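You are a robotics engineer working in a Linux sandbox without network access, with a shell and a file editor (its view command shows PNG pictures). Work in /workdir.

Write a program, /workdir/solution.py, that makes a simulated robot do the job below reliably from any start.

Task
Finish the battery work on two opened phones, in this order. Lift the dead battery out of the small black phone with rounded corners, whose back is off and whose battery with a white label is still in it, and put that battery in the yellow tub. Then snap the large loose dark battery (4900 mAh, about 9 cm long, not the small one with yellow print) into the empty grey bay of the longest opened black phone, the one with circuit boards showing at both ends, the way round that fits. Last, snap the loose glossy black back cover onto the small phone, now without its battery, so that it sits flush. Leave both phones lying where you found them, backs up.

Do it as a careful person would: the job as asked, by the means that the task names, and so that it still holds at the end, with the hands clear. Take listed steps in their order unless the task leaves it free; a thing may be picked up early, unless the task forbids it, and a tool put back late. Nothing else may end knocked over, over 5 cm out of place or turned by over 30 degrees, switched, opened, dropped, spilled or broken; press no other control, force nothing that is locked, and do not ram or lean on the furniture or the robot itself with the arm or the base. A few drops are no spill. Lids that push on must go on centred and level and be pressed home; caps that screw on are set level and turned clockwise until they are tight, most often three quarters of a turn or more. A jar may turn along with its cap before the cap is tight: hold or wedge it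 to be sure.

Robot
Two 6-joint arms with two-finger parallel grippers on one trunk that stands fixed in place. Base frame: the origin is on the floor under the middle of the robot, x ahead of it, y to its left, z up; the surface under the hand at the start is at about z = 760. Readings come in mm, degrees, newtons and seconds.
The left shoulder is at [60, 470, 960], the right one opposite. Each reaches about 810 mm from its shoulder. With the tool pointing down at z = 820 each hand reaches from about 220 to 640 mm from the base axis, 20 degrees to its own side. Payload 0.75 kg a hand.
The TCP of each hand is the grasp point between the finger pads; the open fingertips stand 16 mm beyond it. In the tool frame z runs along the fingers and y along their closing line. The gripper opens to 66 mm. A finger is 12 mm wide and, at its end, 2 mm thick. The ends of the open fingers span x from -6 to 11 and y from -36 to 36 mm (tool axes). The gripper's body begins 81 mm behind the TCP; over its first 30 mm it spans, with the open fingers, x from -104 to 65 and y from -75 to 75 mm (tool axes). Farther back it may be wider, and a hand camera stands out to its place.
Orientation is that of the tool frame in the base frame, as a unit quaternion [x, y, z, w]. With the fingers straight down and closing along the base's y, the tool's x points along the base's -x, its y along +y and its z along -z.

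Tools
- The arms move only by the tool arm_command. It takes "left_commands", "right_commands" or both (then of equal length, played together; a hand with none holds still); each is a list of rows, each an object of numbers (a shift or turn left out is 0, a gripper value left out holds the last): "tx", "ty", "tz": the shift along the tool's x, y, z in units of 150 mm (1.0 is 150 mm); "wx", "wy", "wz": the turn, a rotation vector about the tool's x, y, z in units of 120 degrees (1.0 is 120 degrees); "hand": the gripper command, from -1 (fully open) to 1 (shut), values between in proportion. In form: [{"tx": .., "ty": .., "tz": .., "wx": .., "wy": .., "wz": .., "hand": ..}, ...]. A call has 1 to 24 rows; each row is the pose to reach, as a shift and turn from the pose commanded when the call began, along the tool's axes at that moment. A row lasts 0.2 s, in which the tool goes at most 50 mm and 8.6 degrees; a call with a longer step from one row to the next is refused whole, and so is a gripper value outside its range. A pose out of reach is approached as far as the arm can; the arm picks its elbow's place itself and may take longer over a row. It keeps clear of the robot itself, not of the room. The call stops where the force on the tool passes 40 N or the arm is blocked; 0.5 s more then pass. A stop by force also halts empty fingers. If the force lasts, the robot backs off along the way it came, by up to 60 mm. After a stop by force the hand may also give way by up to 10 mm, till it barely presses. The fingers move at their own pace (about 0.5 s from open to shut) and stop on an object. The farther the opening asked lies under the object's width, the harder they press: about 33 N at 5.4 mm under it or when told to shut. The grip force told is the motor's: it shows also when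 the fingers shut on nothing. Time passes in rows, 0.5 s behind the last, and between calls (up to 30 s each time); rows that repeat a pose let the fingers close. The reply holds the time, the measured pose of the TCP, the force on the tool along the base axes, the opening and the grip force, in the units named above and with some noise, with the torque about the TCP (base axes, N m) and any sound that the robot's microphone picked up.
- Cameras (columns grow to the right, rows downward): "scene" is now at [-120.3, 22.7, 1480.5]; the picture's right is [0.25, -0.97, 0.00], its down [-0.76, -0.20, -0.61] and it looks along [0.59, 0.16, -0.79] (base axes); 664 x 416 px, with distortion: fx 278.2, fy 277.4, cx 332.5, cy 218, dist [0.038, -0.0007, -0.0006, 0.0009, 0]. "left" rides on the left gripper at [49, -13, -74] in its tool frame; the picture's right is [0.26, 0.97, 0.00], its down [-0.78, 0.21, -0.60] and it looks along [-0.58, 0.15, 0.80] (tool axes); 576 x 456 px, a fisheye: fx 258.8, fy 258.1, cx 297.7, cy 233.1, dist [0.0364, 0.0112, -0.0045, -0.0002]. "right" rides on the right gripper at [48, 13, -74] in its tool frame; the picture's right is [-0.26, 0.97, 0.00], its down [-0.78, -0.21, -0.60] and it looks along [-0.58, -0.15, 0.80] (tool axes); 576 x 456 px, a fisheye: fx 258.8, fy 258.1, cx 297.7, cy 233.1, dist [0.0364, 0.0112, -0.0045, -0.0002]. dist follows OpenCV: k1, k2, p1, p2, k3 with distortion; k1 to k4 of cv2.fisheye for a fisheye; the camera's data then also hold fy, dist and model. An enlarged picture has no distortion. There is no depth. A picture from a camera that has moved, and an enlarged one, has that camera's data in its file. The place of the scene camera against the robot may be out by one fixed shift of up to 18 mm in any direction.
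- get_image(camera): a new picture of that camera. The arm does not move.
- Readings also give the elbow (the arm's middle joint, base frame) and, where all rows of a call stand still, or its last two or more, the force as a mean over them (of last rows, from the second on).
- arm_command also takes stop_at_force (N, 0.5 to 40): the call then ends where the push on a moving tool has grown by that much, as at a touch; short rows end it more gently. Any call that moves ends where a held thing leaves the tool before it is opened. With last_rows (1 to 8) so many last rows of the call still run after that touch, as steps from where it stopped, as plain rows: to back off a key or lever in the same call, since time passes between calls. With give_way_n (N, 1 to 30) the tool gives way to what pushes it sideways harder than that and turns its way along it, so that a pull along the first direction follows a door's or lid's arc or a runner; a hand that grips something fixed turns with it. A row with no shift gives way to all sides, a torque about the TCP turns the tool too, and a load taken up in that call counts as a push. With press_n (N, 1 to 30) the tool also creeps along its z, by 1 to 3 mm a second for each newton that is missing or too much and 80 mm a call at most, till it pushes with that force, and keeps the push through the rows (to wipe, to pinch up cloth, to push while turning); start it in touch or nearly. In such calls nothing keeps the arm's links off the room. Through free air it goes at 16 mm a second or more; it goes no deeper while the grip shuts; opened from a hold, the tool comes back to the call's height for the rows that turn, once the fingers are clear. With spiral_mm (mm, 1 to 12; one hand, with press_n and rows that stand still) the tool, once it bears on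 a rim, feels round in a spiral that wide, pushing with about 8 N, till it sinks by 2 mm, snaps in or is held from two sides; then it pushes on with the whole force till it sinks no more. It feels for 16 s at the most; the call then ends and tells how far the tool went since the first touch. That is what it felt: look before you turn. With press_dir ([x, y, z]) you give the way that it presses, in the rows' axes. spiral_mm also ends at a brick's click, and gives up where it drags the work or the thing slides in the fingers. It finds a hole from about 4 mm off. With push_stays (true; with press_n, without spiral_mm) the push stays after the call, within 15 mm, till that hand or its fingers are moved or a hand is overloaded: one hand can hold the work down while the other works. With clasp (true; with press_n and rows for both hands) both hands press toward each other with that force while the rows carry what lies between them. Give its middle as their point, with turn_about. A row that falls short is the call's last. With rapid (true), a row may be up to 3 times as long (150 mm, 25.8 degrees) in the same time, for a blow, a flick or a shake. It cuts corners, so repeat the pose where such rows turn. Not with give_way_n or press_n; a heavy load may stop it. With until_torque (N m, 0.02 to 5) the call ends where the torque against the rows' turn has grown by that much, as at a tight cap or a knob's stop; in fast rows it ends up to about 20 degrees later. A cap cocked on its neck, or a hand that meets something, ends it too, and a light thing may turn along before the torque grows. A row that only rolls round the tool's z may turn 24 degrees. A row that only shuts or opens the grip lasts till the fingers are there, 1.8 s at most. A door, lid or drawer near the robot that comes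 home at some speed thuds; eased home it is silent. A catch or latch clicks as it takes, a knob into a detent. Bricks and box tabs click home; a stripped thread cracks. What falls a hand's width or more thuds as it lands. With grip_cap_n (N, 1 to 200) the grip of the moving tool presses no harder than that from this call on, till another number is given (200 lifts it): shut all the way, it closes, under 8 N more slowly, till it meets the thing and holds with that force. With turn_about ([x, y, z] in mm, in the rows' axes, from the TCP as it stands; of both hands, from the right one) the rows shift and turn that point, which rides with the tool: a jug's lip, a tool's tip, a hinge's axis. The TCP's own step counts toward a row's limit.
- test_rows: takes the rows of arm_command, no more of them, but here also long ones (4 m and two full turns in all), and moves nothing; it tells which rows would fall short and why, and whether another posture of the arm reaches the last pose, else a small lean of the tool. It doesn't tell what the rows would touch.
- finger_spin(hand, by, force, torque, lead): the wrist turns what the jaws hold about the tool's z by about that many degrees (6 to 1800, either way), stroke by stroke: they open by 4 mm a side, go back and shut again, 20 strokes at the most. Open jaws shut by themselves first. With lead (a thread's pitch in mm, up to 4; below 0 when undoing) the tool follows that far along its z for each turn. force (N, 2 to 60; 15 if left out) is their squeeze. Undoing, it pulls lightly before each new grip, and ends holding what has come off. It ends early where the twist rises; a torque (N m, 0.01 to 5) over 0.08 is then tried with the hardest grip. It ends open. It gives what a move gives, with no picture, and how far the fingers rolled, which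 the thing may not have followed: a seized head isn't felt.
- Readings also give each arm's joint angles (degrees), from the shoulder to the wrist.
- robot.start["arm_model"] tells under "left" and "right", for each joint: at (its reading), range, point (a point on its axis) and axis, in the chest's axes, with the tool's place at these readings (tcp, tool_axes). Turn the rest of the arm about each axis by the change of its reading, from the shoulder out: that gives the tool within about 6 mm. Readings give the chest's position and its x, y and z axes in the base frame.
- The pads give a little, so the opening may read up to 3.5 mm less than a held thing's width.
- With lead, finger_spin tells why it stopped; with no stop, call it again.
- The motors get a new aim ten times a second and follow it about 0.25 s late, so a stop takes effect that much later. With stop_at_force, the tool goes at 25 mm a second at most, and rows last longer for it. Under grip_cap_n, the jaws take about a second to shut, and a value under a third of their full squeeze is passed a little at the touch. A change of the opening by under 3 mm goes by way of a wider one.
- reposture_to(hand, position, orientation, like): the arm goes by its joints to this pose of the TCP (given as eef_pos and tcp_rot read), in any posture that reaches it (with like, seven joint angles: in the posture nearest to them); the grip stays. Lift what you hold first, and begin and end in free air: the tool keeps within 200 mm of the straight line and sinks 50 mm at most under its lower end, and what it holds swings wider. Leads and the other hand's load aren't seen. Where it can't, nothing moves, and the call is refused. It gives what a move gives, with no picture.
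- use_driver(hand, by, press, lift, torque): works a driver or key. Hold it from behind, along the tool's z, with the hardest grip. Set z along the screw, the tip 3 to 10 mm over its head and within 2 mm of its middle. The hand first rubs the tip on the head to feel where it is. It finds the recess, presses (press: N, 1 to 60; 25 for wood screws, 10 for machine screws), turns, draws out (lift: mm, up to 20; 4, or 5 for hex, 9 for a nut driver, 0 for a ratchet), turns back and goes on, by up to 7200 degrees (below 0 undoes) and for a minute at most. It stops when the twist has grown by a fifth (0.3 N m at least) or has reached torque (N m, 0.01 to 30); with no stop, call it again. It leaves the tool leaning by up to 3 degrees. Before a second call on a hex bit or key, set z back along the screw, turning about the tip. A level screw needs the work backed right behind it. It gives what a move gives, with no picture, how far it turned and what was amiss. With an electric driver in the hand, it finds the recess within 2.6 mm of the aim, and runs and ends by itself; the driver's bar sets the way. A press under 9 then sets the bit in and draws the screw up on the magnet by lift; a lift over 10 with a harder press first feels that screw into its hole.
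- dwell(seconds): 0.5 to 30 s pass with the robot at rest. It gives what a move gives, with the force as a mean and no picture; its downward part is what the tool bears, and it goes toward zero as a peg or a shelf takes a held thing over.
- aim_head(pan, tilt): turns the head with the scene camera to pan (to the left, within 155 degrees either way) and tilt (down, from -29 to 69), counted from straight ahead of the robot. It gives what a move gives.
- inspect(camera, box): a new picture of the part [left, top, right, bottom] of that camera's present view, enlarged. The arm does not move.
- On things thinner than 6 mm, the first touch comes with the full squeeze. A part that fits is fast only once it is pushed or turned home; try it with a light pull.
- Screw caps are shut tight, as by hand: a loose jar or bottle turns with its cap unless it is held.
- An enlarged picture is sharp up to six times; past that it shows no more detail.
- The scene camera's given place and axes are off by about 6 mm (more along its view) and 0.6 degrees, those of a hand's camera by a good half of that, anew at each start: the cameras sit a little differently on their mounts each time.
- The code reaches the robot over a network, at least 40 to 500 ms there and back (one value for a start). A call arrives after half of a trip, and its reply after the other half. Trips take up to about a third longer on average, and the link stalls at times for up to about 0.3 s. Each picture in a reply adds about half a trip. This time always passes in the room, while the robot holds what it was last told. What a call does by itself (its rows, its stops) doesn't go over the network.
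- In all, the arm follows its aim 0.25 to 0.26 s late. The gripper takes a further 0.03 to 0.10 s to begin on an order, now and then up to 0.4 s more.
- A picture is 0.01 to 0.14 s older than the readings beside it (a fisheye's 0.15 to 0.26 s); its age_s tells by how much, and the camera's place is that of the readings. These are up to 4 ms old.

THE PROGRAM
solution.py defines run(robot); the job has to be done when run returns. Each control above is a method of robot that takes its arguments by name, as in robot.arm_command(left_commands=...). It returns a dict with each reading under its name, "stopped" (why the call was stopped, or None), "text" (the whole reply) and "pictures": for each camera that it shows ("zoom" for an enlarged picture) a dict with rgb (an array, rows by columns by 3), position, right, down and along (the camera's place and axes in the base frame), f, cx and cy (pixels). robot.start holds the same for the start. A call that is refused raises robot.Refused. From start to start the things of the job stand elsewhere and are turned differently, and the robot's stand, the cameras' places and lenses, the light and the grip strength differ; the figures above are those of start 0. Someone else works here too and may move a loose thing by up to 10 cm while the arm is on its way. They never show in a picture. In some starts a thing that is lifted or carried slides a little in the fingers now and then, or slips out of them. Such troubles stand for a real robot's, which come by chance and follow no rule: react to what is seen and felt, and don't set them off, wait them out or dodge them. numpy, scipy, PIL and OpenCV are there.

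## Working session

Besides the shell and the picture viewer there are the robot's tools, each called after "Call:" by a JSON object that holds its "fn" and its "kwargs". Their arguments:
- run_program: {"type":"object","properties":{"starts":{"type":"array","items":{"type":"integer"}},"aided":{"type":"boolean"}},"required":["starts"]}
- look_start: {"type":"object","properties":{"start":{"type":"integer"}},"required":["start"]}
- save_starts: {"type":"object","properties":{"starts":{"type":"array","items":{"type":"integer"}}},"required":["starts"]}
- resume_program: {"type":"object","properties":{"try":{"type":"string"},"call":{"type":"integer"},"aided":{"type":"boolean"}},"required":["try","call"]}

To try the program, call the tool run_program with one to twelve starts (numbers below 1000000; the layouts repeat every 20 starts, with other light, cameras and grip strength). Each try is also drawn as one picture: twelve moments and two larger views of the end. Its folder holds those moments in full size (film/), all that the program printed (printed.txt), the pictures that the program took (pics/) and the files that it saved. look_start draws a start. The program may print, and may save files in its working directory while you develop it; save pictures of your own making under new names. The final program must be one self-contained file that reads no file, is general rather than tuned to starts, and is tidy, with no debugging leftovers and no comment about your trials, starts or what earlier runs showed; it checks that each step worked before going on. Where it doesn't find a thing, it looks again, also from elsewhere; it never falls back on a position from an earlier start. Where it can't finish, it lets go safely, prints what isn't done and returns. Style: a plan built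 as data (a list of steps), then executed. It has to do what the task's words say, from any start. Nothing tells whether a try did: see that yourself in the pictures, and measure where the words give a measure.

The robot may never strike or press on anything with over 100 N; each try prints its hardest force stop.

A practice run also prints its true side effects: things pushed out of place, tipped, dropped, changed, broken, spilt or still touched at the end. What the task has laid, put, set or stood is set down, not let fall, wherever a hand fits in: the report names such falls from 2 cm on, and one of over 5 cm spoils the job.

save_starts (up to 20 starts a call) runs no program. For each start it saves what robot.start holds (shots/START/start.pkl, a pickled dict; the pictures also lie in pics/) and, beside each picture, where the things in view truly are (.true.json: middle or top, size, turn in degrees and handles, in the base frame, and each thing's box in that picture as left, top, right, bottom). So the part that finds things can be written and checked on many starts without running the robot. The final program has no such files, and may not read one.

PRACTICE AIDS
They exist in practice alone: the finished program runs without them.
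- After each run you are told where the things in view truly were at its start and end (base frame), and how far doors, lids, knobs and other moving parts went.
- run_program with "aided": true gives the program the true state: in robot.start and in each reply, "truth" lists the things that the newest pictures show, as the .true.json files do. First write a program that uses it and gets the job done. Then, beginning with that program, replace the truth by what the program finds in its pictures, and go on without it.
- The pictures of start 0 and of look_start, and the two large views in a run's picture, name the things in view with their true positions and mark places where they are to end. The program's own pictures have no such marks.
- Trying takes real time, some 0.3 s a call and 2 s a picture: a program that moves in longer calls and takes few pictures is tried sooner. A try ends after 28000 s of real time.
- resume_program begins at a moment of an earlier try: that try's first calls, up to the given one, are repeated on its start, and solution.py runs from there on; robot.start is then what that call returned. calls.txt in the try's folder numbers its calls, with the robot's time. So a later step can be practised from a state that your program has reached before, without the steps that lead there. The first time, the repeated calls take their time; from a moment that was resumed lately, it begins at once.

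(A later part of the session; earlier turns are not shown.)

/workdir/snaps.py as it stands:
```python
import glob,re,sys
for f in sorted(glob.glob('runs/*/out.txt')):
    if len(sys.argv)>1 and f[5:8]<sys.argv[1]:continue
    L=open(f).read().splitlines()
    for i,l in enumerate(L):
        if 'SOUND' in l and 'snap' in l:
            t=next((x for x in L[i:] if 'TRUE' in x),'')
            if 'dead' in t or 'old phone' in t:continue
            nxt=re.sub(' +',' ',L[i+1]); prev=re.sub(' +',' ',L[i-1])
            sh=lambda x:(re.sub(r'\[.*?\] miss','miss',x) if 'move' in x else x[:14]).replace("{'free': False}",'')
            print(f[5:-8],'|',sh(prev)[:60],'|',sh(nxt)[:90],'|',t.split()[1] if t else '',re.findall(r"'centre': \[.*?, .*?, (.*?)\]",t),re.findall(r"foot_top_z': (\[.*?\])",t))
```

View /workdir/runs/050_start138/ov/030_yellow.jpg

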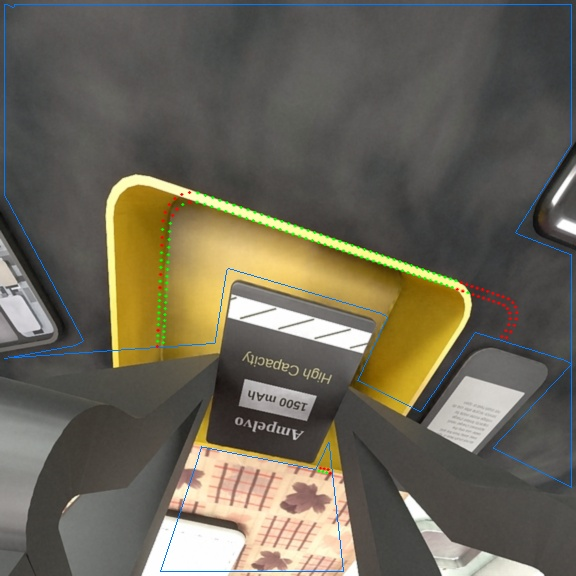

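Call:
{"fn": "run_program", "kwargs": {"starts": [140,141,142,143,144,145,146,147,148,149,159,157], "aided": true}}

```text
start 140: the program ran to its end; ended at 240 s after 127 calls; force stops 0; side effects: none; picture: runs/051_start140/film.png
truly, at the start (base frame, mm): black smartphone middle [460.0, 150.0, 762.0], turned -90.0 degrees; old phone battery middle [448.0, 150.0, 766.0], turned -90.0 degrees; yellow dead cell tub middle [420.0, 10.0, 790.0], turned -90.0 degrees; opened smartphone middle [461.0, -190.0, 764.0], turned -157.0 degrees; large phone battery middle [310.0, -150.0, 762.0], turned 0.0 degrees; black back cover middle [320.0, 170.0, 763.0], turned 0.0 degrees; steel screw tray middle [575.0, 220.0, 766.0], turned -86.0 degrees
truly, at the end (base frame, mm): black smartphone middle [461.0, 151.0, 762.0], turned -91.0 degrees; old phone battery middle [417.0, 4.0, 764.0], turned -90.0 degrees; yellow dead cell tub middle [420.0, 10.0, 790.0], turned -90.0 degrees; opened smartphone middle [460.0, -190.0, 764.0], turned -157.0 degrees; red socket switch middle [600.0, 403.0, 798.0], turned to -12.0 degrees (shut -12.0, open 12.0); large phone battery middle [457.0, -180.0, 765.0], turned -157.0 degrees; black back cover middle [461.0, 151.0, 767.0], turned -91.0 degrees; steel screw tray middle [575.0, 220.0, 766.0], turned -86.0 degrees; main circuit board middle [641.0, -368.0, 761.0], turned -91.0 degrees
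truly, parts that move: red socket switch turns from -12 (shut) to 12 (open) degrees: -12 at the start, -12 to -12 on the way, -12 at the end; tweezer leg turns from 0 (shut) to 3 (open) degrees: -0 at the start, -0 to -0 on the way, -0 at the end

start 141: the program ran to its end; ended at 270 s after 135 calls; force stops 0; side effects: none; picture: runs/051_start141/film.png
truly, at the start (base frame, mm): black smartphone middle [410.0, 100.0, 762.0], turned -90.0 degrees; old phone battery middle [398.0, 100.0, 766.0], turned -90.0 degrees; yellow dead cell tub middle [370.0, -40.0, 790.0], turned -90.0 degrees; opened smartphone middle [387.0, -238.0, 764.0], turned 114.0 degrees; large phone battery middle [260.0, -200.0, 762.0], turned 0.0 degrees; black back cover middle [270.0, 120.0, 763.0], turned 0.0 degrees; steel screw tray middle [525.0, 170.0, 766.0], turned -86.0 degrees; white phone frame middle [577.0, -270.0, 764.0], turned -63.0 degrees; white tablet middle [639.0, -75.0, 773.0], turned -95.0 degrees; red socket switch middle [550.0, 353.0, 798.0], turned to -12.0 degrees (shut -12.0, open 12.0); black tablet middle [652.0, -85.0, 764.0], turned -93.0 degrees
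truly, at the end (base frame, mm): black smartphone middle [410.0, 98.0, 762.0], turned -90.0 degrees; old phone battery middle [369.0, -52.0, 764.0], turned -89.0 degrees; yellow dead cell tub middle [370.0, -40.0, 790.0], turned -90.0 degrees; opened smartphone middle [387.0, -238.0, 764.0], turned 114.0 degrees; large phone battery middle [398.0, -235.0, 765.0], turned 114.0 degrees; red socket switch middle [550.0, 353.0, 798.0], turned to -12.0 degrees (shut -12.0, open 12.0); main circuit board middle [590.0, -419.0, 761.0], turned -91.0 degrees; white phone frame middle [577.0, -270.0, 764.0], turned -63.0 degrees; black back cover middle [410.0, 98.0, 767.0], turned -90.0 degrees; steel screw tray middle [525.0, 170.0, 766.0], turned -86.0 degrees; toothbrush middle [630.0, -450.0, 768.0], turned 86.0 degrees
truly, parts that move: red socket switch turns from -12 (shut) to 12 (open) degrees: -12 at the start, -12 to -12 on the way, -12 at the end; tweezer leg turns from 0 (shut) to 3 (open) degrees: -0 at the start, -0 to -0 on the way, -0 at the end

start 142: the program ran to its end; ended at 227 s after 131 calls; force stops 0; side effects: none; picture: runs/051_start142/film.png
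truly, at the start (base frame, mm): black smartphone middle [410.0, 150.0, 762.0], turned -90.0 degrees; old phone battery middle [398.0, 150.0, 766.0], turned -90.0 degrees; yellow dead cell tub middle [370.0, 10.0, 790.0], turned -90.0 degrees; opened smartphone middle [378.0, -164.0, 764.0], turned 36.0 degrees; black back cover middle [270.0, 170.0, 763.0], turned 0.0 degrees; large phone battery middle [260.0, -150.0, 762.0], turned 0.0 degrees; steel screw tray middle [525.0, 220.0, 766.0], turned -86.0 degrees; red socket switch middle [550.0, 403.0, 798.0], turned to -12.0 degrees (shut -12.0, open 12.0); white tablet middle [639.0, -25.0, 773.0], turned -95.0 degrees; white phone frame middle [577.0, -220.0, 764.0], turned -63.0 degrees
truly, at the end (base frame, mm): black smartphone middle [410.0, 150.0, 762.0], turned -91.0 degrees; old phone battery middle [366.0, 10.0, 764.0], turned -90.0 degrees; yellow dead cell tub middle [371.0, 9.0, 790.0], turned -90.0 degrees; opened smartphone middle [377.0, -165.0, 764.0], turned 36.0 degrees; red socket switch middle [550.0, 403.0, 798.0], turned to -12.0 degrees (shut -12.0, open 12.0); large phone battery middle [382.0, -175.0, 765.0], turned 36.0 degrees; black back cover middle [410.0, 150.0, 767.0], turned -91.0 degrees; steel screw tray middle [525.0, 220.0, 766.0], turned -86.0 degrees; main circuit board middle [590.0, -369.0, 761.0], turned -91.0 degrees; toothbrush middle [630.0, -400.0, 768.0], turned 86.0 degrees; white phone frame middle [577.0, -220.0, 764.0], turned -63.0 degrees; small charging plug middle [627.0, -534.0, 763.0], turned 123.0 degrees
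truly, parts that move: red socket switch turns from -12 (shut) to 12 (open) degrees: -12 at the start, -12 to -12 on the way, -12 at the end; side power key slides from 0 (shut) to 0 (open) mm: -0 at the start, -0 to -0 on the way, -0 at the end; tweezer leg turns from 0 (shut) to 3 (open) degrees: -0 at the start, -0 to -0 on the way, -0 at the end

start 143: the program ran to its end; ended at 205 s after 130 calls; force stops 0; side effects: none; picture: runs/051_start143/film.png
truly, at the start (base frame, mm): black smartphone middle [460.0, 150.0, 762.0], turned -90.0 degrees; old phone battery middle [448.0, 150.0, 766.0], turned -90.0 degrees; yellow dead cell tub middle [420.0, 10.0, 790.0], turned -90.0 degrees; opened smartphone middle [408.0, -192.0, 764.0], turned 168.0 degrees; large phone battery middle [310.0, -150.0, 762.0], turned 0.0 degrees; black back cover middle [320.0, 170.0, 763.0], turned 0.0 degrees; white phone frame middle [627.0, -219.0, 764.0], turned -63.0 degrees; white tablet middle [689.0, -24.0, 773.0], turned -95.0 degrees
truly, at the end (base frame, mm): black smartphone middle [460.0, 150.0, 762.0], turned -90.0 degrees; old phone battery middle [414.0, 9.0, 764.0], turned -90.0 degrees; yellow dead cell tub middle [419.0, 14.0, 790.0], turned -90.0 degrees; opened smartphone middle [409.0, -191.0, 764.0], turned 168.0 degrees; large phone battery middle [413.0, -181.0, 765.0], turned 168.0 degrees; red socket switch middle [600.0, 403.0, 798.0], turned to -12.0 degrees (shut -12.0, open 12.0); black back cover middle [460.0, 150.0, 767.0], turned -90.0 degrees; steel screw tray middle [575.0, 220.0, 766.0], turned -86.0 degrees; main circuit board middle [641.0, -368.0, 761.0], turned -91.0 degrees
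truly, parts that move: red socket switch turns from -12 (shut) to 12 (open) degrees: -12 at the start, -12 to -12 on the way, -12 at the end; tweezer leg turns from 0 (shut) to 3 (open) degrees: -0 at the start, -0 to -0 on the way, -0 at the end

start 144: the program ran to its end; ended at 201 s after 133 calls; force stops 0; side effects: none; picture: runs/051_start144/film.png
truly, at the start (base frame, mm): black smartphone middle [410.0, 150.0, 762.0], turned -90.0 degrees; old phone battery middle [398.0, 150.0, 766.0], turned -90.0 degrees; yellow dead cell tub middle [370.0, 10.0, 790.0], turned -90.0 degrees; opened smartphone middle [392.0, -221.0, 764.0], turned -51.0 degrees; black back cover middle [270.0, 170.0, 763.0], turned 0.0 degrees; steel screw tray middle [525.0, 220.0, 766.0], turned -86.0 degrees; large phone battery middle [260.0, -150.0, 762.0], turned 0.0 degrees; red socket switch middle [550.0, 403.0, 798.0], turned to -12.0 degrees (shut -12.0, open 12.0); white phone frame middle [577.0, -220.0, 764.0], turned -63.0 degrees; white tablet middle [639.0, -25.0, 773.0], turned -95.0 degrees; black tablet middle [652.0, -35.0, 764.0], turned -93.0 degrees
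truly, at the end (base frame, mm): black smartphone middle [410.0, 153.0, 762.0], turned -92.0 degrees; old phone battery middle [367.0, 9.0, 764.0], turned -91.0 degrees; yellow dead cell tub middle [370.0, 10.0, 790.0], turned -90.0 degrees; opened smartphone middle [392.0, -221.0, 764.0], turned -51.0 degrees; large phone battery middle [382.0, -227.0, 765.0], turned -51.0 degrees; red socket switch middle [550.0, 403.0, 798.0], turned to -12.0 degrees (shut -12.0, open 12.0); black back cover middle [410.0, 153.0, 767.0], turned -92.0 degrees; steel screw tray middle [525.0, 220.0, 766.0], turned -86.0 degrees; main circuit board middle [590.0, -369.0, 761.0], turned -91.0 degrees; toothbrush middle [630.0, -400.0, 768.0], turned 86.0 degrees; white phone frame middle [577.0, -220.0, 764.0], turned -63.0 degrees
truly, parts that move: red socket switch turns from -12 (shut) to 12 (open) degrees: -12 at the start, -12 to -12 on the way, -12 at the end; side power key slides from 0 (shut) to 0 (open) mm: -0 at the start, -0 to -0 on the way, -0 at the end; silver screwdriver swivel cap turns from 0 (shut) to 360 (open) degrees: -0 at the start, -0 to -0 on the way, -0 at the end; tweezer leg turns from 0 (shut) to 3 (open) degrees: -0 at the start, -0 to -0 on the way, -0 at the end

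start 145: the program ran to its end; ended at 240 s after 132 calls; force stops 0; side effects: none; picture: runs/051_start145/film.png
truly, at the start (base frame, mm): black smartphone middle [410.0, 50.0, 762.0], turned -90.0 degrees; old phone battery middle [398.0, 50.0, 766.0], turned -90.0 degrees; yellow dead cell tub middle [370.0, -90.0, 790.0], turned -90.0 degrees; opened smartphone middle [398.0, -337.0, 764.0], turned 95.0 degrees; black back cover middle [270.0, 70.0, 763.0], turned 0.0 degrees; steel screw tray middle [525.0, 120.0, 766.0], turned -86.0 degrees; white phone frame middle [577.0, -319.0, 764.0], turned -63.0 degrees; large phone battery middle [260.0, -250.0, 762.0], turned 0.0 degrees; red socket switch middle [550.0, 303.0, 798.0], turned to -12.0 degrees (shut -12.0, open 12.0); main circuit board middle [591.0, -468.0, 761.0], turned -91.0 degrees; white tablet middle [639.0, -124.0, 773.0], turned -95.0 degrees; black tablet middle [652.0, -134.0, 764.0], turned -93.0 degrees; toothbrush middle [630.0, -500.0, 768.0], turned 86.0 degrees; charging port board middle [659.0, -517.0, 761.0], turned -112.0 degrees; phone chassis middle [712.0, -440.0, 763.0], turned -90.0 degrees
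truly, at the end (base frame, mm): black smartphone middle [410.0, 49.0, 762.0], turned -90.0 degrees; old phone battery middle [368.0, -109.0, 764.0], turned -89.0 degrees; yellow dead cell tub middle [370.0, -90.0, 790.0], turned -90.0 degrees; opened smartphone middle [398.0, -335.0, 764.0], turned 95.0 degrees; large phone battery middle [409.0, -336.0, 765.0], turned 95.0 degrees; red socket switch middle [550.0, 303.0, 798.0], turned to -12.0 degrees (shut -12.0, open 12.0); white phone frame middle [577.0, -319.0, 764.0], turned -63.0 degrees; main circuit board middle [591.0, -468.0, 761.0], turned -91.0 degrees; toothbrush middle [630.0, -500.0, 768.0], turned 86.0 degrees; repaired blue phone middle [665.0, 430.0, 764.0], turned -12.0 degrees
truly, parts that move: red socket switch turns from -12 (shut) to 12 (open) degrees: -12 at the start, -12 to -12 on the way, -12 at the end; tweezer leg turns from 0 (shut) to 3 (open) degrees: -0 at the start, -0 to -0 on the way, -0 at the end

start 146: the program ran to its end; ended at 271 s after 161 calls; force stops 0; side effects: none; picture: runs/051_start146/film.png
truly, at the start (base frame, mm): black smartphone middle [460.0, 150.0, 762.0], turned -90.0 degrees; old phone battery middle [448.0, 150.0, 766.0], turned -90.0 degrees; yellow dead cell tub middle [420.0, 10.0, 790.0], turned -90.0 degrees; opened smartphone middle [439.0, -262.0, 764.0], turned -124.0 degrees; large phone battery middle [310.0, -150.0, 762.0], turned 0.0 degrees; black back cover middle [320.0, 170.0, 763.0], turned 0.0 degrees; white phone frame middle [627.0, -219.0, 764.0], turned -63.0 degrees
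truly, at the end (base frame, mm): black smartphone middle [459.0, 149.0, 762.0], turned -91.0 degrees; old phone battery middle [415.0, 4.0, 764.0], turned -90.0 degrees; yellow dead cell tub middle [420.0, 10.0, 790.0], turned -90.0 degrees; opened smartphone middle [440.0, -261.0, 764.0], turned -124.0 degrees; large phone battery middle [432.0, -254.0, 765.0], turned -124.0 degrees; red socket switch middle [600.0, 403.0, 798.0], turned to -12.0 degrees (shut -12.0, open 12.0); black back cover middle [459.0, 149.0, 767.0], turned -90.0 degrees; steel screw tray middle [575.0, 220.0, 766.0], turned -86.0 degrees; main circuit board middle [641.0, -368.0, 761.0], turned -91.0 degrees
truly, parts that move: red socket switch turns from -12 (shut) to 12 (open) degrees: -12 at the start, -12 to -12 on the way, -12 at the end; silver screwdriver swivel cap turns from 0 (shut) to 360 (open) degrees: -0 at the start, -0 to -0 on the way, -0 at the end; tweezer leg turns from 0 (shut) to 3 (open) degrees: -0 at the start, -0 to -0 on the way, -0 at the end

start 147: the program ran to its end; ended at 249 s after 126 calls; force stops 0; side effects: none; picture: runs/051_start147/film.png
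truly, at the start (base frame, mm): black smartphone middle [410.0, 100.0, 762.0], turned -90.0 degrees; old phone battery middle [398.0, 100.0, 766.0], turned -90.0 degrees; yellow dead cell tub middle [370.0, -40.0, 790.0], turned -90.0 degrees; opened smartphone middle [348.0, -303.0, 764.0], turned 13.0 degrees; black back cover middle [270.0, 120.0, 763.0], turned 0.0 degrees; large phone battery middle [260.0, -200.0, 762.0], turned 0.0 degrees; steel screw tray middle [525.0, 170.0, 766.0], turned -86.0 degrees; white phone frame middle [577.0, -269.0, 764.0], turned -63.0 degrees; white tablet middle [639.0, -74.0, 773.0], turned -95.0 degrees; black tablet middle [652.0, -84.0, 764.0], turned -93.0 degrees; main circuit board middle [591.0, -418.0, 761.0], turned -91.0 degrees; red socket switch middle [550.0, 353.0, 798.0], turned to -12.0 degrees (shut -12.0, open 12.0); toothbrush middle [630.0, -450.0, 768.0], turned 86.0 degrees
truly, at the end (base frame, mm): black smartphone middle [411.0, 102.0, 762.0], turned -92.0 degrees; old phone battery middle [367.0, -51.0, 764.0], turned -90.0 degrees; yellow dead cell tub middle [370.0, -40.0, 790.0], turned -90.0 degrees; opened smartphone middle [348.0, -303.0, 764.0], turned 13.0 degrees; large phone battery middle [348.0, -314.0, 765.0], turned 13.0 degrees; red socket switch middle [550.0, 353.0, 798.0], turned to -12.0 degrees (shut -12.0, open 12.0); main circuit board middle [591.0, -418.0, 761.0], turned -91.0 degrees; white phone frame middle [577.0, -269.0, 764.0], turned -63.0 degrees; toothbrush middle [630.0, -450.0, 768.0], turned 86.0 degrees; steel screw tray middle [525.0, 170.0, 766.0], turned -86.0 degrees; black back cover middle [411.0, 102.0, 767.0], turned -92.0 degrees; charging port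 board middle [659.0, -467.0, 761.0], turned -112.0 degrees
truly, parts that move: red socket switch turns from -12 (shut) to 12 (open) degrees: -12 at the start, -12 to -12 on the way, -12 at the end; tweezer leg turns from 0 (shut) to 3 (open) degrees: -0 at the start, -0 to -0 on the way, -0 at the end

start 148: the program ran to its end; ended at 247 s after 163 calls; force stops 0; side effects: none; picture: runs/051_start148/film.png
truly, at the start (base frame, mm): black smartphone middle [410.0, 100.0, 762.0], turned -90.0 degrees; old phone battery middle [398.0, 100.0, 766.0], turned -90.0 degrees; yellow dead cell tub middle [370.0, -40.0, 790.0], turned -90.0 degrees; opened smartphone middle [343.0, -314.0, 764.0], turned -67.0 degrees; black back cover middle [270.0, 120.0, 763.0], turned 0.0 degrees; large phone battery middle [260.0, -200.0, 762.0], turned 0.0 degrees; steel screw tray middle [525.0, 170.0, 766.0], turned -86.0 degrees; white phone frame middle [577.0, -270.0, 764.0], turned -63.0 degrees; red socket switch middle [550.0, 353.0, 798.0], turned to -12.0 degrees (shut -12.0, open 12.0); main circuit board middle [590.0, -419.0, 761.0], turned -91.0 degrees; white tablet middle [639.0, -75.0, 773.0], turned -95.0 degrees; black tablet middle [652.0, -85.0, 764.0], turned -93.0 degrees; toothbrush middle [630.0, -450.0, 768.0], turned 86.0 degrees
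truly, at the end (base frame, mm): black smartphone middle [409.0, 99.0, 762.0], turned -90.0 degrees; old phone battery middle [368.0, -46.0, 764.0], turned -90.0 degrees; yellow dead cell tub middle [369.0, -36.0, 790.0], turned -90.0 degrees; opened smartphone middle [343.0, -314.0, 764.0], turned -67.0 degrees; large phone battery middle [332.0, -317.0, 765.0], turned -67.0 degrees; red socket switch middle [550.0, 353.0, 798.0], turned to -12.0 degrees (shut -12.0, open 12.0); main circuit board middle [590.0, -419.0, 761.0], turned -91.0 degrees; white phone frame middle [577.0, -270.0, 764.0], turned -63.0 degrees; black back cover middle [409.0, 99.0, 767.0], turned -91.0 degrees; steel screw tray middle [525.0, 170.0, 766.0], turned -86.0 degrees; toothbrush middle [630.0, -450.0, 768.0], turned 86.0 degrees
truly, parts that move: red socket switch turns from -12 (shut) to 12 (open) degrees: -12 at the start, -12 to -12 on the way, -12 at the end; tweezer leg turns from 0 (shut) to 3 (open) degrees: -0 at the start, -0 to -0 on the way, -0 at the end

start 149: the program ran to its end; ended at 242 s after 141 calls; force stops 0; side effects: none; picture: runs/051_start149/film.png
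truly, at the start (base frame, mm): black smartphone middle [460.0, 100.0, 762.0], turned -90.0 degrees; old phone battery middle [448.0, 100.0, 766.0], turned -90.0 degrees; yellow dead cell tub middle [420.0, -40.0, 790.0], turned -90.0 degrees; opened smartphone middle [430.0, -311.0, 764.0], turned -163.0 degrees; black back cover middle [320.0, 120.0, 763.0], turned 0.0 degrees; large phone battery middle [310.0, -200.0, 762.0], turned 0.0 degrees; steel screw tray middle [575.0, 170.0, 766.0], turned -86.0 degrees; white phone frame middle [627.0, -269.0, 764.0], turned -63.0 degrees; red socket switch middle [600.0, 353.0, 798.0], turned to -12.0 degrees (shut -12.0, open 12.0); white tablet middle [689.0, -74.0, 773.0], turned -95.0 degrees; black tablet middle [702.0, -84.0, 764.0], turned -93.0 degrees
truly, at the end (base frame, mm): black smartphone middle [460.0, 100.0, 762.0], turned -90.0 degrees; old phone battery middle [419.0, -53.0, 764.0], turned -89.0 degrees; yellow dead cell tub middle [420.0, -40.0, 790.0], turned -90.0 degrees; opened smartphone middle [430.0, -311.0, 764.0], turned -163.0 degrees; large phone battery middle [429.0, -300.0, 765.0], turned -163.0 degrees; red socket switch middle [600.0, 353.0, 798.0], turned to -12.0 degrees (shut -12.0, open 12.0); black back cover middle [460.0, 100.0, 767.0], turned -91.0 degrees; main circuit board middle [641.0, -418.0, 761.0], turned -91.0 degrees
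truly, parts that move: red socket switch turns from -12 (shut) to 12 (open) degrees: -12 at the start, -12 to -12 on the way, -12 at the end

start 159: the program ran to its end; ended at 326 s after 158 calls; force stops 0; side effects: none; picture: runs/051_start159/film.png
truly, at the start (base frame, mm): black smartphone middle [460.0, 100.0, 762.0], turned -90.0 degrees; old phone battery middle [448.0, 100.0, 766.0], turned -90.0 degrees; yellow dead cell tub middle [420.0, -40.0, 790.0], turned -90.0 degrees; opened smartphone middle [463.0, -265.0, 764.0], turned -176.0 degrees; black back cover middle [320.0, 120.0, 763.0], turned 0.0 degrees; large phone battery middle [310.0, -200.0, 762.0], turned 0.0 degrees; steel screw tray middle [575.0, 170.0, 766.0], turned -86.0 degrees; red socket switch middle [600.0, 353.0, 798.0], turned to -12.0 degrees (shut -12.0, open 12.0); white phone frame middle [627.0, -270.0, 764.0], turned -63.0 degrees
truly, at the end (base frame, mm): black smartphone middle [462.0, 100.0, 762.0], turned -90.0 degrees; old phone battery middle [420.0, -56.0, 764.0], turned -89.0 degrees; yellow dead cell tub middle [420.0, -41.0, 790.0], turned -90.0 degrees; opened smartphone middle [460.0, -266.0, 764.0], turned -175.0 degrees; large phone battery middle [461.0, -254.0, 765.0], turned -175.0 degrees; red socket switch middle [600.0, 353.0, 798.0], turned to -12.0 degrees (shut -12.0, open 12.0); black back cover middle [462.0, 100.0, 767.0], turned -90.0 degrees; main circuit board middle [640.0, -419.0, 761.0], turned -91.0 degrees; white phone frame middle [627.0, -270.0, 764.0], turned -63.0 degrees
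truly, parts that move: red socket switch turns from -12 (shut) to 12 (open) degrees: -12 at the start, -12 to -12 on the way, -12 at the end; tweezer leg turns from 0 (shut) to 3 (open) degrees: -0 at the start, -0 to -0 on the way, -0 at the end

start 157: the program ran to its end; ended at 211 s after 130 calls; force stops 0; side effects: none; picture: runs/051_start157/film.png
truly, at the start (base frame, mm): black smartphone middle [410.0, 100.0, 762.0], turned -90.0 degrees; old phone battery middle [398.0, 100.0, 766.0], turned -90.0 degrees; yellow dead cell tub middle [370.0, -40.0, 790.0], turned -90.0 degrees; opened smartphone middle [374.0, -206.0, 764.0], turned 9.0 degrees; large phone battery middle [260.0, -200.0, 762.0], turned 0.0 degrees; black back cover middle [270.0, 120.0, 763.0], turned 0.0 degrees; white phone frame middle [577.0, -269.0, 764.0], turned -63.0 degrees; steel screw tray middle [525.0, 170.0, 766.0], turned -86.0 degrees; white tablet middle [639.0, -74.0, 773.0], turned -95.0 degrees; black tablet middle [652.0, -84.0, 764.0], turned -93.0 degrees
truly, at the end (base frame, mm): black smartphone middle [409.0, 104.0, 762.0], turned -91.0 degrees; old phone battery middle [369.0, -51.0, 764.0], turned -89.0 degrees; yellow dead cell tub middle [370.0, -40.0, 790.0], turned -90.0 degrees; opened smartphone middle [373.0, -207.0, 764.0], turned 9.0 degrees; red socket switch middle [550.0, 353.0, 798.0], turned to -12.0 degrees (shut -12.0, open 12.0); large phone battery middle [373.0, -218.0, 765.0], turned 9.0 degrees; main circuit board middle [591.0, -418.0, 761.0], turned -91.0 degrees; black back cover middle [409.0, 104.0, 767.0], turned -91.0 degrees; white phone frame middle [577.0, -269.0, 764.0], turned -63.0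 degrees; steel screw tray middle [525.0, 170.0, 766.0], turned -86.0 degrees; toothbrush middle [630.0, -450.0, 768.0], turned 86.0 degrees; charging port board middle [659.0, -467.0, 761.0], turned -112.0 degrees
truly, parts that move: red socket switch turns from -12 (shut) to 12 (open) degrees: -12 at the start, -12 to -12 on the way, -12 at the end; tweezer leg turns from 0 (shut) to 3 (open) degrees: -0 at the start, -0 to -0 on the way, -0 at the end
```

```bash
cd /workdir && python rep.py 051; cat src/b_vision.py src/d_bench.py
```

```text
051_start140 DONE | NF S upturned 0.32/1.0 | 25'pop' | DONE | 82'snap' | DONE | 121'snap' | DONE | END calls 127 cpu 24.655954066
051_start141 DONE | NF S upturned 0.5/1.0 | 26'pop' | DONE | 90'snap' | DONE | 129'snap' | DONE | END calls 135 cpu 28.429186127
051_start142 DONE | NF S upturned 0.49/1.0 | 24'pop' | DONE | 78'snap' | DONE | 125'snap' | DONE | END calls 131 cpu 23.676496508
051_start143 DONE | NF S upturned 0.39/1.0 | 25'pop' | DONE | low H long 0.61 | 83'snap' | DONE | 124'snap' | DONE | END calls 130 cpu 26.786543011
051_start144 DONE | 24'pop' | DONE | 87'snap' | DONE | 127'snap' | DONE | END calls 133 cpu 27.150940927
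051_start145 DONE | NF S upturned 0.5/1.0 | 25'pop' | DONE | 89'snap' | DONE | 124'snap' | DONE | END calls 132 cpu 29.226750591
051_start146 DONE | NF S upturned 0.49/1.0 | 23'pop' | DONE | SLIP60 | MOVED S large [-17.0, 19.7, -0.0, -27.4] 1.0 | 108'snap' | DONE | 155'snap' | DONE | END calls 161 cpu 29.221168225
051_start147 DONE | NF S upturned 0.5/1.0 | 25'pop' | DONE | 78'snap' | DONE | 120'snap' | DONE | END calls 126 cpu 27.071077852
051_start148 DONE | NF S upturned 0.48/1.0 | 31'pop' | DONE | 87'snap' | DONE | SLIP113 | MOVED S back [-14.9, 10.1, -0.0, 1.4] 0.89 | grasp left [ 0. 18.3 0. 0. 0. 90. ] | grasp left [ 0. 18.3 0. 0. 0. 90. ] | 157'snap' | DONE | END calls 163 cpu 27.641413971
051_start149 DONE | 29'pop' | MOVED H yellow [14.7, -13.6, 0.0, -90.0] 0.78 | DONE | 90'snap' | DONE | 135'snap' | DONE | END calls 141 cpu 29.769148531
051_start157 DONE | NF S upturned 0.32/1.0 | 27'pop' | DONE | 81'snap' | DONE | 124'snap' | DONE | END calls 130 cpu 29.029248745
051_start159 DONE | 25'pop' | DONE | SLIP59 | 116'snap' | DONE | 150'snap' | DONE | END calls 158 cpu 29.336976929
# ---------------------------------------------------------------- pictures

def blur(image, sigma):
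    return cv2.GaussianBlur(image, (0, 0), sigma)


def sample(image, pixels):
    pixels = np.clip(pixels, -1e4, 1e4).astype(np.float32)
    return cv2.remap(image, pixels[..., 0], pixels[..., 1], cv2.INTER_LINEAR, borderMode=cv2.BORDER_REPLICATE)


class View:
    """An enlarged picture. `told` is the camera's pose as read, `pose` the best estimate of the true one."""

    def __init__(self, picture):
        self.rgb = blur(np.asarray(picture["rgb"], np.float32).clip(0), 0.6)
        self.f = picture["f"]
        self.centre = np.array([picture["cx"], picture["cy"]]) - 0.5
        axes = np.array([picture["right"], picture["down"], picture["along"]]).T
        self.told = self.pose = pose(picture["position"], turn_of(axes))
        self.open = np.zeros(self.rgb.shape[:2], np.uint8)
        self.open[4:-4, 4:-4] = 1

    def project(self, points):
        local = carry(inv(self.pose), points)
        return self.f * local[..., :2] / np.maximum(local[..., 2:], 1.0) + self.centre

    def shows(self, pixels):
        index = np.clip(np.round(pixels), 0, np.array(self.open.shape[::-1]) - 1).astype(int)
        return self.open[index[..., 1], index[..., 0]] > 0

    def share(self, edges, at):
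        """The share of a model's edges that is in view."""
        return self.shows(self.project(carry(at, edges[:, :3]))).mean()

    def laid(self, at, height):
        """A pose laid level and slid along the line of sight till it lies at this height over the bench."""
        sight = at[:3, 3] - self.pose[:3, 3]
        return flat(*(at[:3, 3] + sight * (TABLE_Z + height - at[2, 3]) / sight[2]), yaw_of(at))

    def posed(self, at):
        other = copy(self)
        other.pose = at
        return other

    def without(self, solids):
        """The same view, blind where these solids (each given by its corners) show in it."""
        rest = copy(self)
        rest.open = self.open.copy()
        for corners in solids:
            pixels = np.round(self.project(corners).clip(-2e4, 2e4)).astype(np.int32)
            cv2.fillConvexPoly(rest.open, cv2.convexHull(pixels), 0)
        return rest


def stitch(tiles):
    """One picture from overlapping enlarged pictures of a camera that stood still."""
    f = np.mean([tile["f"] for tile in tiles])
    corners = [(np.array([(0, 0), tile["rgb"].shape[1::-1]]) - (tile["cx"] - 0.5, tile["cy"] - 0.5)) * f / tile["f"]
               for tile in tiles]
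    low, high = np.min(corners, axis=(0, 1)), np.max(corners, axis=(0, 1))
    size = tuple(int(v) for v in high - low)
    total, weight = np.zeros((*size[::-1], 3), np.float32), np.zeros(size[::-1], np.float32)
    for tile, corner in zip(tiles, corners):
        warp = np.c_[np.eye(2) * f / tile["f"], corner[0] - low]
        ramps = [np.minimum(np.arange(n), np.arange(n)[::-1]).clip(2, 30) - 2 for n in tile["rgb"].shape[:2]]
        share = cv2.warpAffine(np.outer(*ramps).astype(np.float32), warp, size)
        image = cv2.warpAffine(tile["rgb"].astype(np.float32), warp, size, flags=cv2.INTER_CUBIC)
        both = (share > 0) & (weight > 0)
        if both.any():
            image *= np.median((total[both].sum(1) / weight[both] + 1) / (image[both].sum(1) + 1))
        total += image * share[..., None]
        weight += share
    rgb = total / np.maximum(weight, 1e-6)[..., None]
    return dict(tiles[0], f=f, cx=0.5 - low[0], cy=0.5 - low[1], rgb=rgb)


# ---------------------------------------------------------------- edge models

LIGHTER, DARKER, EITHER = 1, -1, 0      # the inside of an outline against its outside


def outline(x, y, z, width, length, corner, shade, bulge=0.0, spacing=1.5):
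    """Points round a level rounded rectangle, as rows of place (3), direction (3), shade and bulge.

    The bulge is the radius of a rounded side, whose silhouette depends on the line of sight.
    """
    points, normals = [], []
    for side in range(4):
        out = np.round([np.cos(side * np.pi / 2), np.sin(side * np.pi / 2)])
        along = np.array([-out[1], out[0]])
        reach, half = np.roll([width / 2, length / 2], side)
        half -= corner
        count = int(np.ceil(2 * half / spacing - 0.8))
        for share in (np.arange(count) + 0.5) / max(count, 1):
            points.append(out * reach + along * half * (2 * share - 1))
            normals.append(out)
        count = int(corner * np.pi / 2 / spacing)
        for angle in (np.arange(count) + 0.5) / max(count, 1) * np.pi / 2:
            normals.append(out * np.cos(angle) + along * np.sin(angle))
            points.append(out * (reach - corner) + along * half + normals[-1] * corner)
    return np.array([(x + p[0], y + p[1], z, -n[1], n[0], 0, shade, bulge) for p, n in zip(points, normals)])


def lines(corners, shade, spacing=1.0):
    """Points along straight edges that run counterclockwise from corner to corner, in the same form."""
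    return np.array([(*point, *unit(b - a), shade, 0) for a, b in pairwise(np.array(corners))
                     for point in np.linspace(a, b, int(norm(b - a) / spacing) + 2)[1:-1]])


def edge_points(view, edges, at):
    """Places and directions of a model's edges as this view sees them."""
    points, directions = carry(at, edges[:, :3]), edges[:, 3:6] @ at[:3, :3].T
    slant = np.arcsin(unit(np.cross(points - view.pose[:3, 3], directions)) @ at[:3, 2:3]).clip(0.14)
    rounding = np.cross(directions, at[:3, 2]) * (np.cos(slant) - 1) + at[:3, 2] * (np.sin(slant) - 0.14)
    return points + edges[:, 7:] * rounding, directions


def match_edges(view, edges, at, reach):
    """Looks up to `reach` pixels across each model edge for an edge in the picture.

    Gives the points, the pixels per mm of their shifts, the misses in pixels, the weights and which are in view.
    """
    points, directions = edge_points(view, edges, at)
    pixels = view.project(points)
    along = unit(view.project(points + 0.1 * directions) - pixels)
    across = np.c_[-along[:, 1], along[:, 0]]
    offsets = np.arange(-reach - 1, reach + 1.01, 0.5)
    line = pixels[:, None] + across[:, None] * offsets[:, None]
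    profile = np.mean([sample(view.rgb, line + along[:, None] * side) for side in (-1.5, 0, 1.5)], axis=0)
    fall = (profile[:, :-2] - profile[:, 2:]) / np.sqrt(profile.mean(axis=(1, 2), keepdims=True) + 10)
    fall = np.where(edges[:, 6:7] == EITHER, np.sqrt((fall ** 2).mean(2)), fall.mean(2) * edges[:, 6:7])
    before, here, after, offsets = fall[:, :-2], fall[:, 1:-1], fall[:, 2:], offsets[2:-2]
    merit = ((here >= before) & (here > after)) * np.sqrt(here.clip(0)) * np.exp(-0.7 * (offsets / reach) ** 2)
    best = np.arange(len(points)), merit.argmax(1)
    before, here, after = before[best], here[best], after[best]
    miss = offsets[best[1]] + (0.25 * (before - after) / np.minimum(before - 2 * here + after, -1e-6)).clip(-1, 1)
    seen = view.shows(line[:, 0]) & view.shows(line[:, -1])
    weight = (seen & (merit[best] > 0)) * here ** 4 / (here ** 4 + 0.2 ** 4)
    gain = np.stack([((view.project(points + 0.1 * axis) - pixels) * across).sum(1) * 10 for axis in np.eye(3)], 1)
    return points, gain, miss, weight, seen


def pose_gain(points, gain, centre):
    """Pixels per mm and degree of a step of the whole model about `centre`."""
    return np.c_[gain, np.radians(np.cross(points - centre, gain))]


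def robust_step(gain, miss, weight, width, stiffness, strain=0.0):
    """The step that best explains the misses, ignoring those far beyond `width`, against springs to the guess."""
    step = np.zeros(gain.shape[1])
    for scale in (3, 2, 1, 1):
        trust = weight / (1 + ((miss - gain @ step) / (width * scale)) ** 2) ** 2
        step = np.linalg.solve((gain.T * trust) @ gain + np.diag(stiffness),
                               gain.T @ (trust * miss) - stiffness * strain)
    return step


LYING = np.array([30, 30, 1e-3, 1e-3, 1e-3, 30])      # how far a guess may be out, in mm and degrees
PROPPED = np.full(6, 30)
PINCHED = np.array([5, 0.1, 1, 0.2, 5, 0.2])


def agreement(view, edges, at):
    """The share of a model's edges in view that the picture bears out."""
    _, _, miss, weight, seen = match_edges(view, edges, at, 3)
    return (weight * (np.abs(miss) < 0.9)).sum() / max(seen.sum(), 0.4 * len(edges))


def fit(view, edges, guess, play=LYING, reaches=(6, 4, 2.5, 2)):
    """The pose near `guess` that lays a model's edges on the picture's, and how well they agree."""
    at = guess
    for reach in reaches:
        points, gain, miss, weight, _ = match_edges(view, edges, at, reach)
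        at = moved(at, robust_step(pose_gain(points, gain, at[:3, 3]), miss, weight, reach / 3,
                                   1 / np.square(play), gap(at, guess)))
    return at, agreement(view, edges, at)


def search(view, edges, area, cell=1.25):
    """The likeliest poses of a model that lies anywhere in `area` (x from, x to, y from, y to)."""
    level = edges[:, 2].mean()
    x, y = np.mgrid[area[0]:area[1]:cell, area[2]:area[3]:cell]
    pixels = view.project(np.dstack([x, y, np.full(x.shape, TABLE_Z + level)]))
    top = sample(np.sqrt(blur(view.rgb.mean(2), 0.8) + 10), pixels)
    slope = (np.gradient(top, axis=0) + 1j * np.gradient(top, axis=1)) * view.shows(pixels)
    size = np.abs(slope) + 1e-9
    strength = size ** 2 / (size ** 2 + 0.1 ** 2 + blur(size, 3) ** 2)
    shape = [fft.next_fast_len(n + 40) for n in top.shape]
    soft = np.exp(-2 * np.pi ** 2 * np.add.outer(fft.fftfreq(shape[0]) ** 2, fft.fftfreq(shape[1]) ** 2) * 0.7)
    spectra = [(fft.fft2(strength * (slope / size) ** n, shape) * soft).astype(np.complex64) for n in (1, 2)]
    middle = np.array([x.mean(), y.mean(), TABLE_Z])
    sight = middle - view.pose[:3, 3]
    best, best_yaw = np.zeros(top.shape, np.float32), np.zeros(top.shape)
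    for yaw in range(0, 360, 3):
        points, directions = edge_points(view, edges, flat(*middle, yaw))
        points, inward = points - middle - (0, 0, level), directions @ (1j, -1, 0)
        cells = tuple((np.round((points[:, :2] - points[:, 2:] * sight[:2] / sight[2]) / cell).astype(int) % shape).T)
        total = 0
        for spectrum, value in zip(spectra, (2 * inward * edges[:, 6], inward ** 2 * (edges[:, 6] == EITHER))):
            stamp = np.zeros(shape, np.complex64)
            np.add.at(stamp, cells, value)
            total = total + spectrum * fft.fft2(stamp).conj()
        score = fft.ifft2(total).real[:top.shape[0], :top.shape[1]]
        best_yaw[score > best] = yaw
        best = np.maximum(best, score)
    peaks = np.argsort(-best * (best == cv2.dilate(best, np.ones((5, 5)))), axis=None)[:16]
    return [flat(x.flat[i], y.flat[i], TABLE_Z, best_yaw.flat[i]) for i in peaks]


def ranked(options):
    """Pairs of something and its merit, the best first."""
    return sorted(options, key=lambda option: -option[1])


def best_of(options):
    return ranked(options)[0]


# ---------------------------------------------------------------- where a camera truly is

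def level_camera(view, places):
    """Corrects the height and tilt of the scene camera so that the things show in their known sizes."""
    places = dict(places)
    for reach in (4, 3, 2, 2):
        gains, misses, weights = [], [], []
        for n, (thing, at) in enumerate(places.items()):
            points, gain, miss, weight, _ = match_edges(view, thing.edges, at, reach)
            full = np.zeros((len(miss), 3 + 3 * len(places)))
            full[:, :3] = -pose_gain(points, gain, view.pose[:3, 3])[:, 2:5]
            full[:, 3 * n + 3:3 * n + 6] = pose_gain(points, gain, at[:3, 3])[:, (0, 1, 5)]
            gains.append(full), misses.append(miss), weights.append(weight)
        stiffness = np.r_[1e-4, 0.05, 0.05, np.full(3 * len(places), 1e-6)]
        steps = robust_step(np.vstack(gains), np.concatenate(misses), np.concatenate(weights), reach / 3, stiffness)
        view.pose = moved(view.pose, np.r_[0, 0, steps[:3], 0])
        for thing, (x, y, yaw) in zip(places, steps[3:].reshape(-1, 3)):
            places[thing] = moved(places[thing], np.array([x, y, 0, 0, 0, yaw]))
    return places


class Bench:
    """A top view of the bench's grain, 1 mm a cell, from which a hand camera tells its true pose."""
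    GROUND = np.dstack([*np.mgrid[50.:800, -700.:600], np.full((750, 1300), TABLE_Z)])

    def __init__(self, view):
        self.map, self.known = self.grain(view, self.GROUND)

    @staticmethod
    def grain(view, ground, allowed=True):
        """The fine pattern of the surface, freed of light and shade, and where it is seen."""
        pixels = view.project(ground)
        seen = view.shows(pixels) & allowed
        mask = seen.astype(np.float32)

        def mean(image, sigma):
            return blur(image * mask, sigma) / (blur(mask, sigma) + 1e-6)

        top = sample(np.log(blur(view.rgb.mean(2), 0.6) + 30), pixels)
        detail = (mean(top, 0.9) - mean(top, 3)) * mask
        return detail / np.sqrt(mean(detail ** 2, 3) + 0.006 ** 2), seen

    def window(self, view):
        height = view.pose[2, 3] - TABLE_Z
        middle = carry(view.pose, np.array([0, -0.35, 0.94]) * height) - self.GROUND[0, 0]
        radius = np.clip(1.15 * height, 130, 230)
        return tuple(slice(max(int(c - radius), 0), max(int(c + radius), 50)) for c in middle[:2])

    def match_patches(self, view, reach, half=16):
        """The camera's rough pose, from patches of grain found up to `reach` mm from where they were expected."""
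        window = self.window(view)
        ground = self.GROUND[window]
        grain, seen = self.grain(view, ground)
        grain, known = blur(grain, 1.0), blur(self.map[window], 1.0)
        pairs = []
        for i, j in product(*(range(half, n - half, 14) for n in grain.shape)):
            patch = np.s_[i - half:i + half + 1, j - half:j + half + 1]
            if seen[patch].mean() > 0.8 and grain[patch].std() > 0.15:
                i0, j0 = max(i - half - reach, 0), max(j - half - reach, 0)
                near = known[i0:i + half + reach + 1, j0:j + half + reach + 1]
                _, score, _, (dj, di) = cv2.minMaxLoc(cv2.matchTemplate(near, grain[patch], cv2.TM_CCOEFF_NORMED))
                if 0.55 < score < 0.9999:
                    pairs.append((ground[i, j], ground[i0 + di + half, j0 + dj + half]))
        if len(pairs) < 10:
            return view.pose
        expected, found = np.array(pairs).transpose(1, 0, 2)
        good = cv2.findHomography(expected[:, :2], found[:, :2], cv2.RANSAC, 1.5, maxIters=4000)[1].ravel() > 0
        if good.sum() < 10:
            return view.pose
        back = inv(view.pose)
        rays = carry(back, expected[good])
        _, turn, shift = cv2.solvePnP(found[good], rays[:, :2] / rays[:, 2:], np.eye(3), None,
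                                      np.radians(turn_of(back)), back[:3, 3].copy(), True)
        return inv(pose(shift.ravel(), np.degrees(turn.ravel())))

    def align(self, view):
        """The camera's exact pose, from a rough one, and the area in mm2 over which the grain agrees."""
        window = self.window(view)
        ground, known = self.GROUND[window], self.map[window]
        for _ in range(12):
            grain, seen = self.grain(view, ground, self.known[window])
            likeness = blur(grain * known, 4) / np.sqrt(blur(grain ** 2, 4) * blur(known ** 2 * seen, 4) + 1e-3)
            use = (cv2.erode(seen.astype(np.uint8), np.ones((7, 7))) > 0) & (likeness > 0.6)
            points, sight = ground[use], ground[use] - view.pose[:3, 3]
            slope = np.stack([part[use] for part in np.gradient((grain + known) / 2)], 1)
            gain = pose_gain(points, np.c_[slope, -(slope * sight[:, :2]).sum(1) / sight[:, 2]], view.pose[:3, 3])
            weight = (likeness[use] - 0.6) / (1.1 - likeness[use]) * unit(sight)[:, 2] ** 2
            pull = gain.T @ (weight * (grain - known)[use])
            step = np.linalg.solve((gain.T * weight) @ gain + 0.01 * np.eye(6), pull)
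            view.pose = moved(view.pose, step)
            if np.abs(step).max() < 0.02:
                break
        return view.pose, (likeness[use] > 0.8).sum()
```

```bash
cd /workdir && python snaps.py 051 | tail -14; awk '/>> lever_out/{f=1} f{print; n++} n>24{exit}' runs/051_start149/out.txt | cut -c1-170; ls runs/051_start149/ov | grep yellow; grep -h "locate H yellow" runs/0{47,49,50,51}_*/out.txt | sed 's/.*scores//' | awk '{print}' | sort | awk 'NR%4==0' | tr '\n' ';'
```

```text
051_start145 |  87 t161.1 move right miss [-1.9 0.4 -0.9 0. 0.3 -0.1] F [-5 |  90 bear 30 [  | large ['765.0'] ['[763.0, 767.0]']
051_start145 |  123 t223.3 move left miss [ 0.5 -1.2 3.1 -0.2 -0.1 0.1] F [ |  124 t226.2 move left miss [ 0.8 -1. 1.4 -0.3 -0.2 0.1] F [-5.4, 5.7, -1.8] w 55.9 {'free' | back ['767.0'] ['[764.0, 770.0]']
051_start146 |  106 t182.8 move right miss [-1.4 -0. 0.7 -0.1 0.1 -0.4] F [ |  109 bear 30 [ | large ['765.0'] ['[763.0, 767.0]']
051_start146 |  locate H smal |  156 bear 20 [ | back ['767.0'] ['[764.0, 770.0]']
051_start147 |  75 t149.6 move right miss [-0.3 0.4 0.5 0.1 -0.1 -0.1] F [1 |  79 bear 30 [  | large ['765.0'] ['[763.0, 767.0]']
051_start147 |  locate H smal |  121 bear 20 [ | back ['767.0'] ['[764.0, 770.0]']
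051_start148 |  84 t134.8 move right miss [-0.2 0. 0. 0. -0.1 -0.1] F [-3.1 |  88 bear 30 [  | large ['765.0'] ['[763.0, 767.0]']
051_start148 |  locate H smal |  158 bear 20 [ | back ['767.0'] ['[764.0, 770.0]']
051_start149 |  88 t156.7 move right miss [-0.3 -0.2 -1.2 -0. 0.1 0.1] F [3 |  91 bear 30 [  | large ['765.0'] ['[763.0, 767.0]']
051_start149 |  locate H smal |  136 bear 20 [ | back ['767.0'] ['[764.0, 770.0]']
051_start157 |  78 t127.9 move right miss [ 1.3 0.8 1.4 0.2 -0.3 0.1] F [5. |  82 bear 30 [  | large ['765.0'] ['[763.0, 767.0]']
051_start157 |  locate H smal |  125 bear 20 [ | back ['767.0'] ['[764.0, 770.0]']
051_start159 |  114 t234.3 move right miss [-0.1 -0.5 -0.4 0. 0.1 -0. ] F [ |  117 bear 30 [ | large ['765.0'] ['[763.0, 767.0]']
051_start159 |  149 t306.6 move left miss [ 1.3 -1. 3.4 -0.2 -0.2 -0. ] F [ |  150 t309.6 move left miss [ 1.1 -0.7 1.3 -0.2 -0.3 -0. ] F [-5.7, 5.3, -3.0] w 55.8 {'fre | back ['767.0'] ['[764.0, 770.0]']
>> lever_out call 28
   SOUND 29 heard: pop 'pop'
  29 t57.8 move left [456.1  94.2 772.4  -0.5   9.7   0.4] miss [ 0.1  0.1  1.  -0.1  0.1 -0.1] F [-11.3, 11.4, -0.2] w 40.9 {'free': False}
  30 bear 13 [456.15  94.28 773.61  -0.53   9.77   0.31] F [-14.2, 11.9, 0.1]
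  31 t60.8 move left [456.   94.1 789.2  -0.4  -0.3   0.5] miss [-0.9  0.5 -3.4  0.   0.2 -0.2] F [8.4, -8.9, -1.7] w 40.9 
   TRUE dead battery {'centre': [449.0, 100.0, 787.0], 'yaw': -90.0, 'tilt': 2, 'foot_top_z': [784.0, 790.0]}
   TRUE yellow tub {'centre': [420.0, -40.0, 790.0], 'yaw': -90.0, 'tilt': 0, 'foot_top_z': [760.0, 820.0]}
  32 t64.0 move left [455.1  94.6 849.4  -0.3  -0.2   0.3] miss [-0.8  1.1 -5.5  0.4  0.4  0.1] F [13.9, -13.5, 0.1] w 40.9 
  33 t67.2 move left [430.9 -60.3 849.4 -16.9 -12.4   2.2] miss [-0.  -0.2 -1.2  0.3  0.1  0.2] F [10.9, -15.6, -0.8] w 40.9 
     hold dead battery [  1.41   0.06  -0.93  -0.05  -1.26 -89.96] score 0.85
  35 look left tip [433.5 -59.2 846.2 -16.5 -12.    1.8] derr [ 2.7  1.3 -2.1  0.2  0.3 -0.5] area 13209 cpu 0.3 
     locate H yellow tub ok [443.7 -58.8 760.   -0.    0.    0.3] d [ 14.7 -13.6   0.  -90. ] scores [0.73, 0.78, 0.75] seen 0.45 cpu 0.9
  36 t71.3 move left [427.3 -59.2 842.4 -16.1 -10.5   1.6] miss [ 0.9 -0.1  5.   0.  -0.2 -0.2] F [-11.0, 16.2, -3.6] w 40.9 
  37 t73.8 move left [427.3 -59.2 786.4 -13.7  -8.7   1.2] miss [-0.1  0.9  0.2  0.  -0.1 -0.2] F [-8.2, 11.6, -1.3] w 40.9 
  38 t78.1 move left [427.3 -59.2 770.9 -13.7  -8.7   1.2] miss [-0.2  0.   0.8  0.2 -0.1 -0.1] F [-1.5, 2.0, -0.9] w 40.9 {'free': False, 'pace': 1.2}
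  release at [-0. -0. -0. -0.  0. -0.]
  39 grip left 47.9 47.7
  40 t82.1 move left [427.7 -60.1 855.  -17.1 -11.4   1.7] miss [-0.7  0.6 -4.1  0.3  0.3  0.2] F [6.9, -11.3, -1.8] w 47.7 
  41 look left tip [427.4 -59.6 852.  -16.9 -11.2   1.9] derr [ 0.3 -0.1  1.2 -0.1 -0.  -0. ] area 23769 cpu 0.2 
     locate H yellow tub ok [429.2 -45.4 760.    0.    0.   90.3] d [ 0.6 -1.3 -0.  -0. ] scores [0.82] seen 0.76 cpu 0.1
  42 look left tip [427.4 -59.7 852.1 -16.9 -11.2   1.9] derr [ 0.  -0.   0.1 -0.   0.   0. ] area 23136 cpu 0.2 
  tub filled True
   TRUE dead battery {'centre': [419.0, -53.0, 764.0], 'yaw': -89.0, 'tilt': 0, 'foot_top_z': [762.0, 766.0]}
   TRUE yellow tub {'centre': [420.0, -40.0, 790.0], 'yaw': -90.0, 'tilt': 0, 'foot_top_z': [760.0, 820.0]}
  43 t88.5 move left [ 330.  390. 1040.    0.  -21.    0.] miss [-0.6 -0.8  8.3 -1.1 -1.6 -0.2] F [0.6, 1.0, 3.3] w 47.7 
035_yellow.jpg
041_yellow.jpg
 [0.69, 0.69, 0.71] seen 0.42 cpu 0.9; [0.71, 0.71, 0.71] seen 0.81 cpu 1.0; [0.77] seen 0.74 cpu 0.1; [0.81] seen 0.74 cpu 0.1; [0.83] seen 0.58 cpu 0.1; [0.84] seen 0.55 cpu 0.0; [0.84] seen 0.77 cpu 0.1; [0.86] seen 0.57 cpu 0.1; [0.86] seen 0.72 cpu 0.1; [0.87] seen 0.54 cpu 0.1; [0.87] seen 0.56 cpu 0.1; [0.87] seen 0.60 cpu 0.1; [0.87] seen 0.76 cpu 0.1; [0.88] seen 0.58 cpu 0.1; [0.88] seen 0.61 cpu 0.1; [0.88] seen 0.76 cpu 0.1; [0.89] seen 0.57 cpu 0.1; [0.89] seen 0.76 cpu 0.1; [0.91] seen 0.54 cpu 0.1; [0.91] seen 0.73 cpu 0.1; [0.91] seen 0.75 cpu 0.1; [0.91] seen 0.79 cpu 0.1; [0.92] seen 0.53 cpu 0.1; [0.9] seen 0.72 cpu 0.1; [0.9] seen 0.74 cpu 0.1; [0.9] seen 0.77 cpu 0.1; [0.9] seen 0.79 cpu 0.1;
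```

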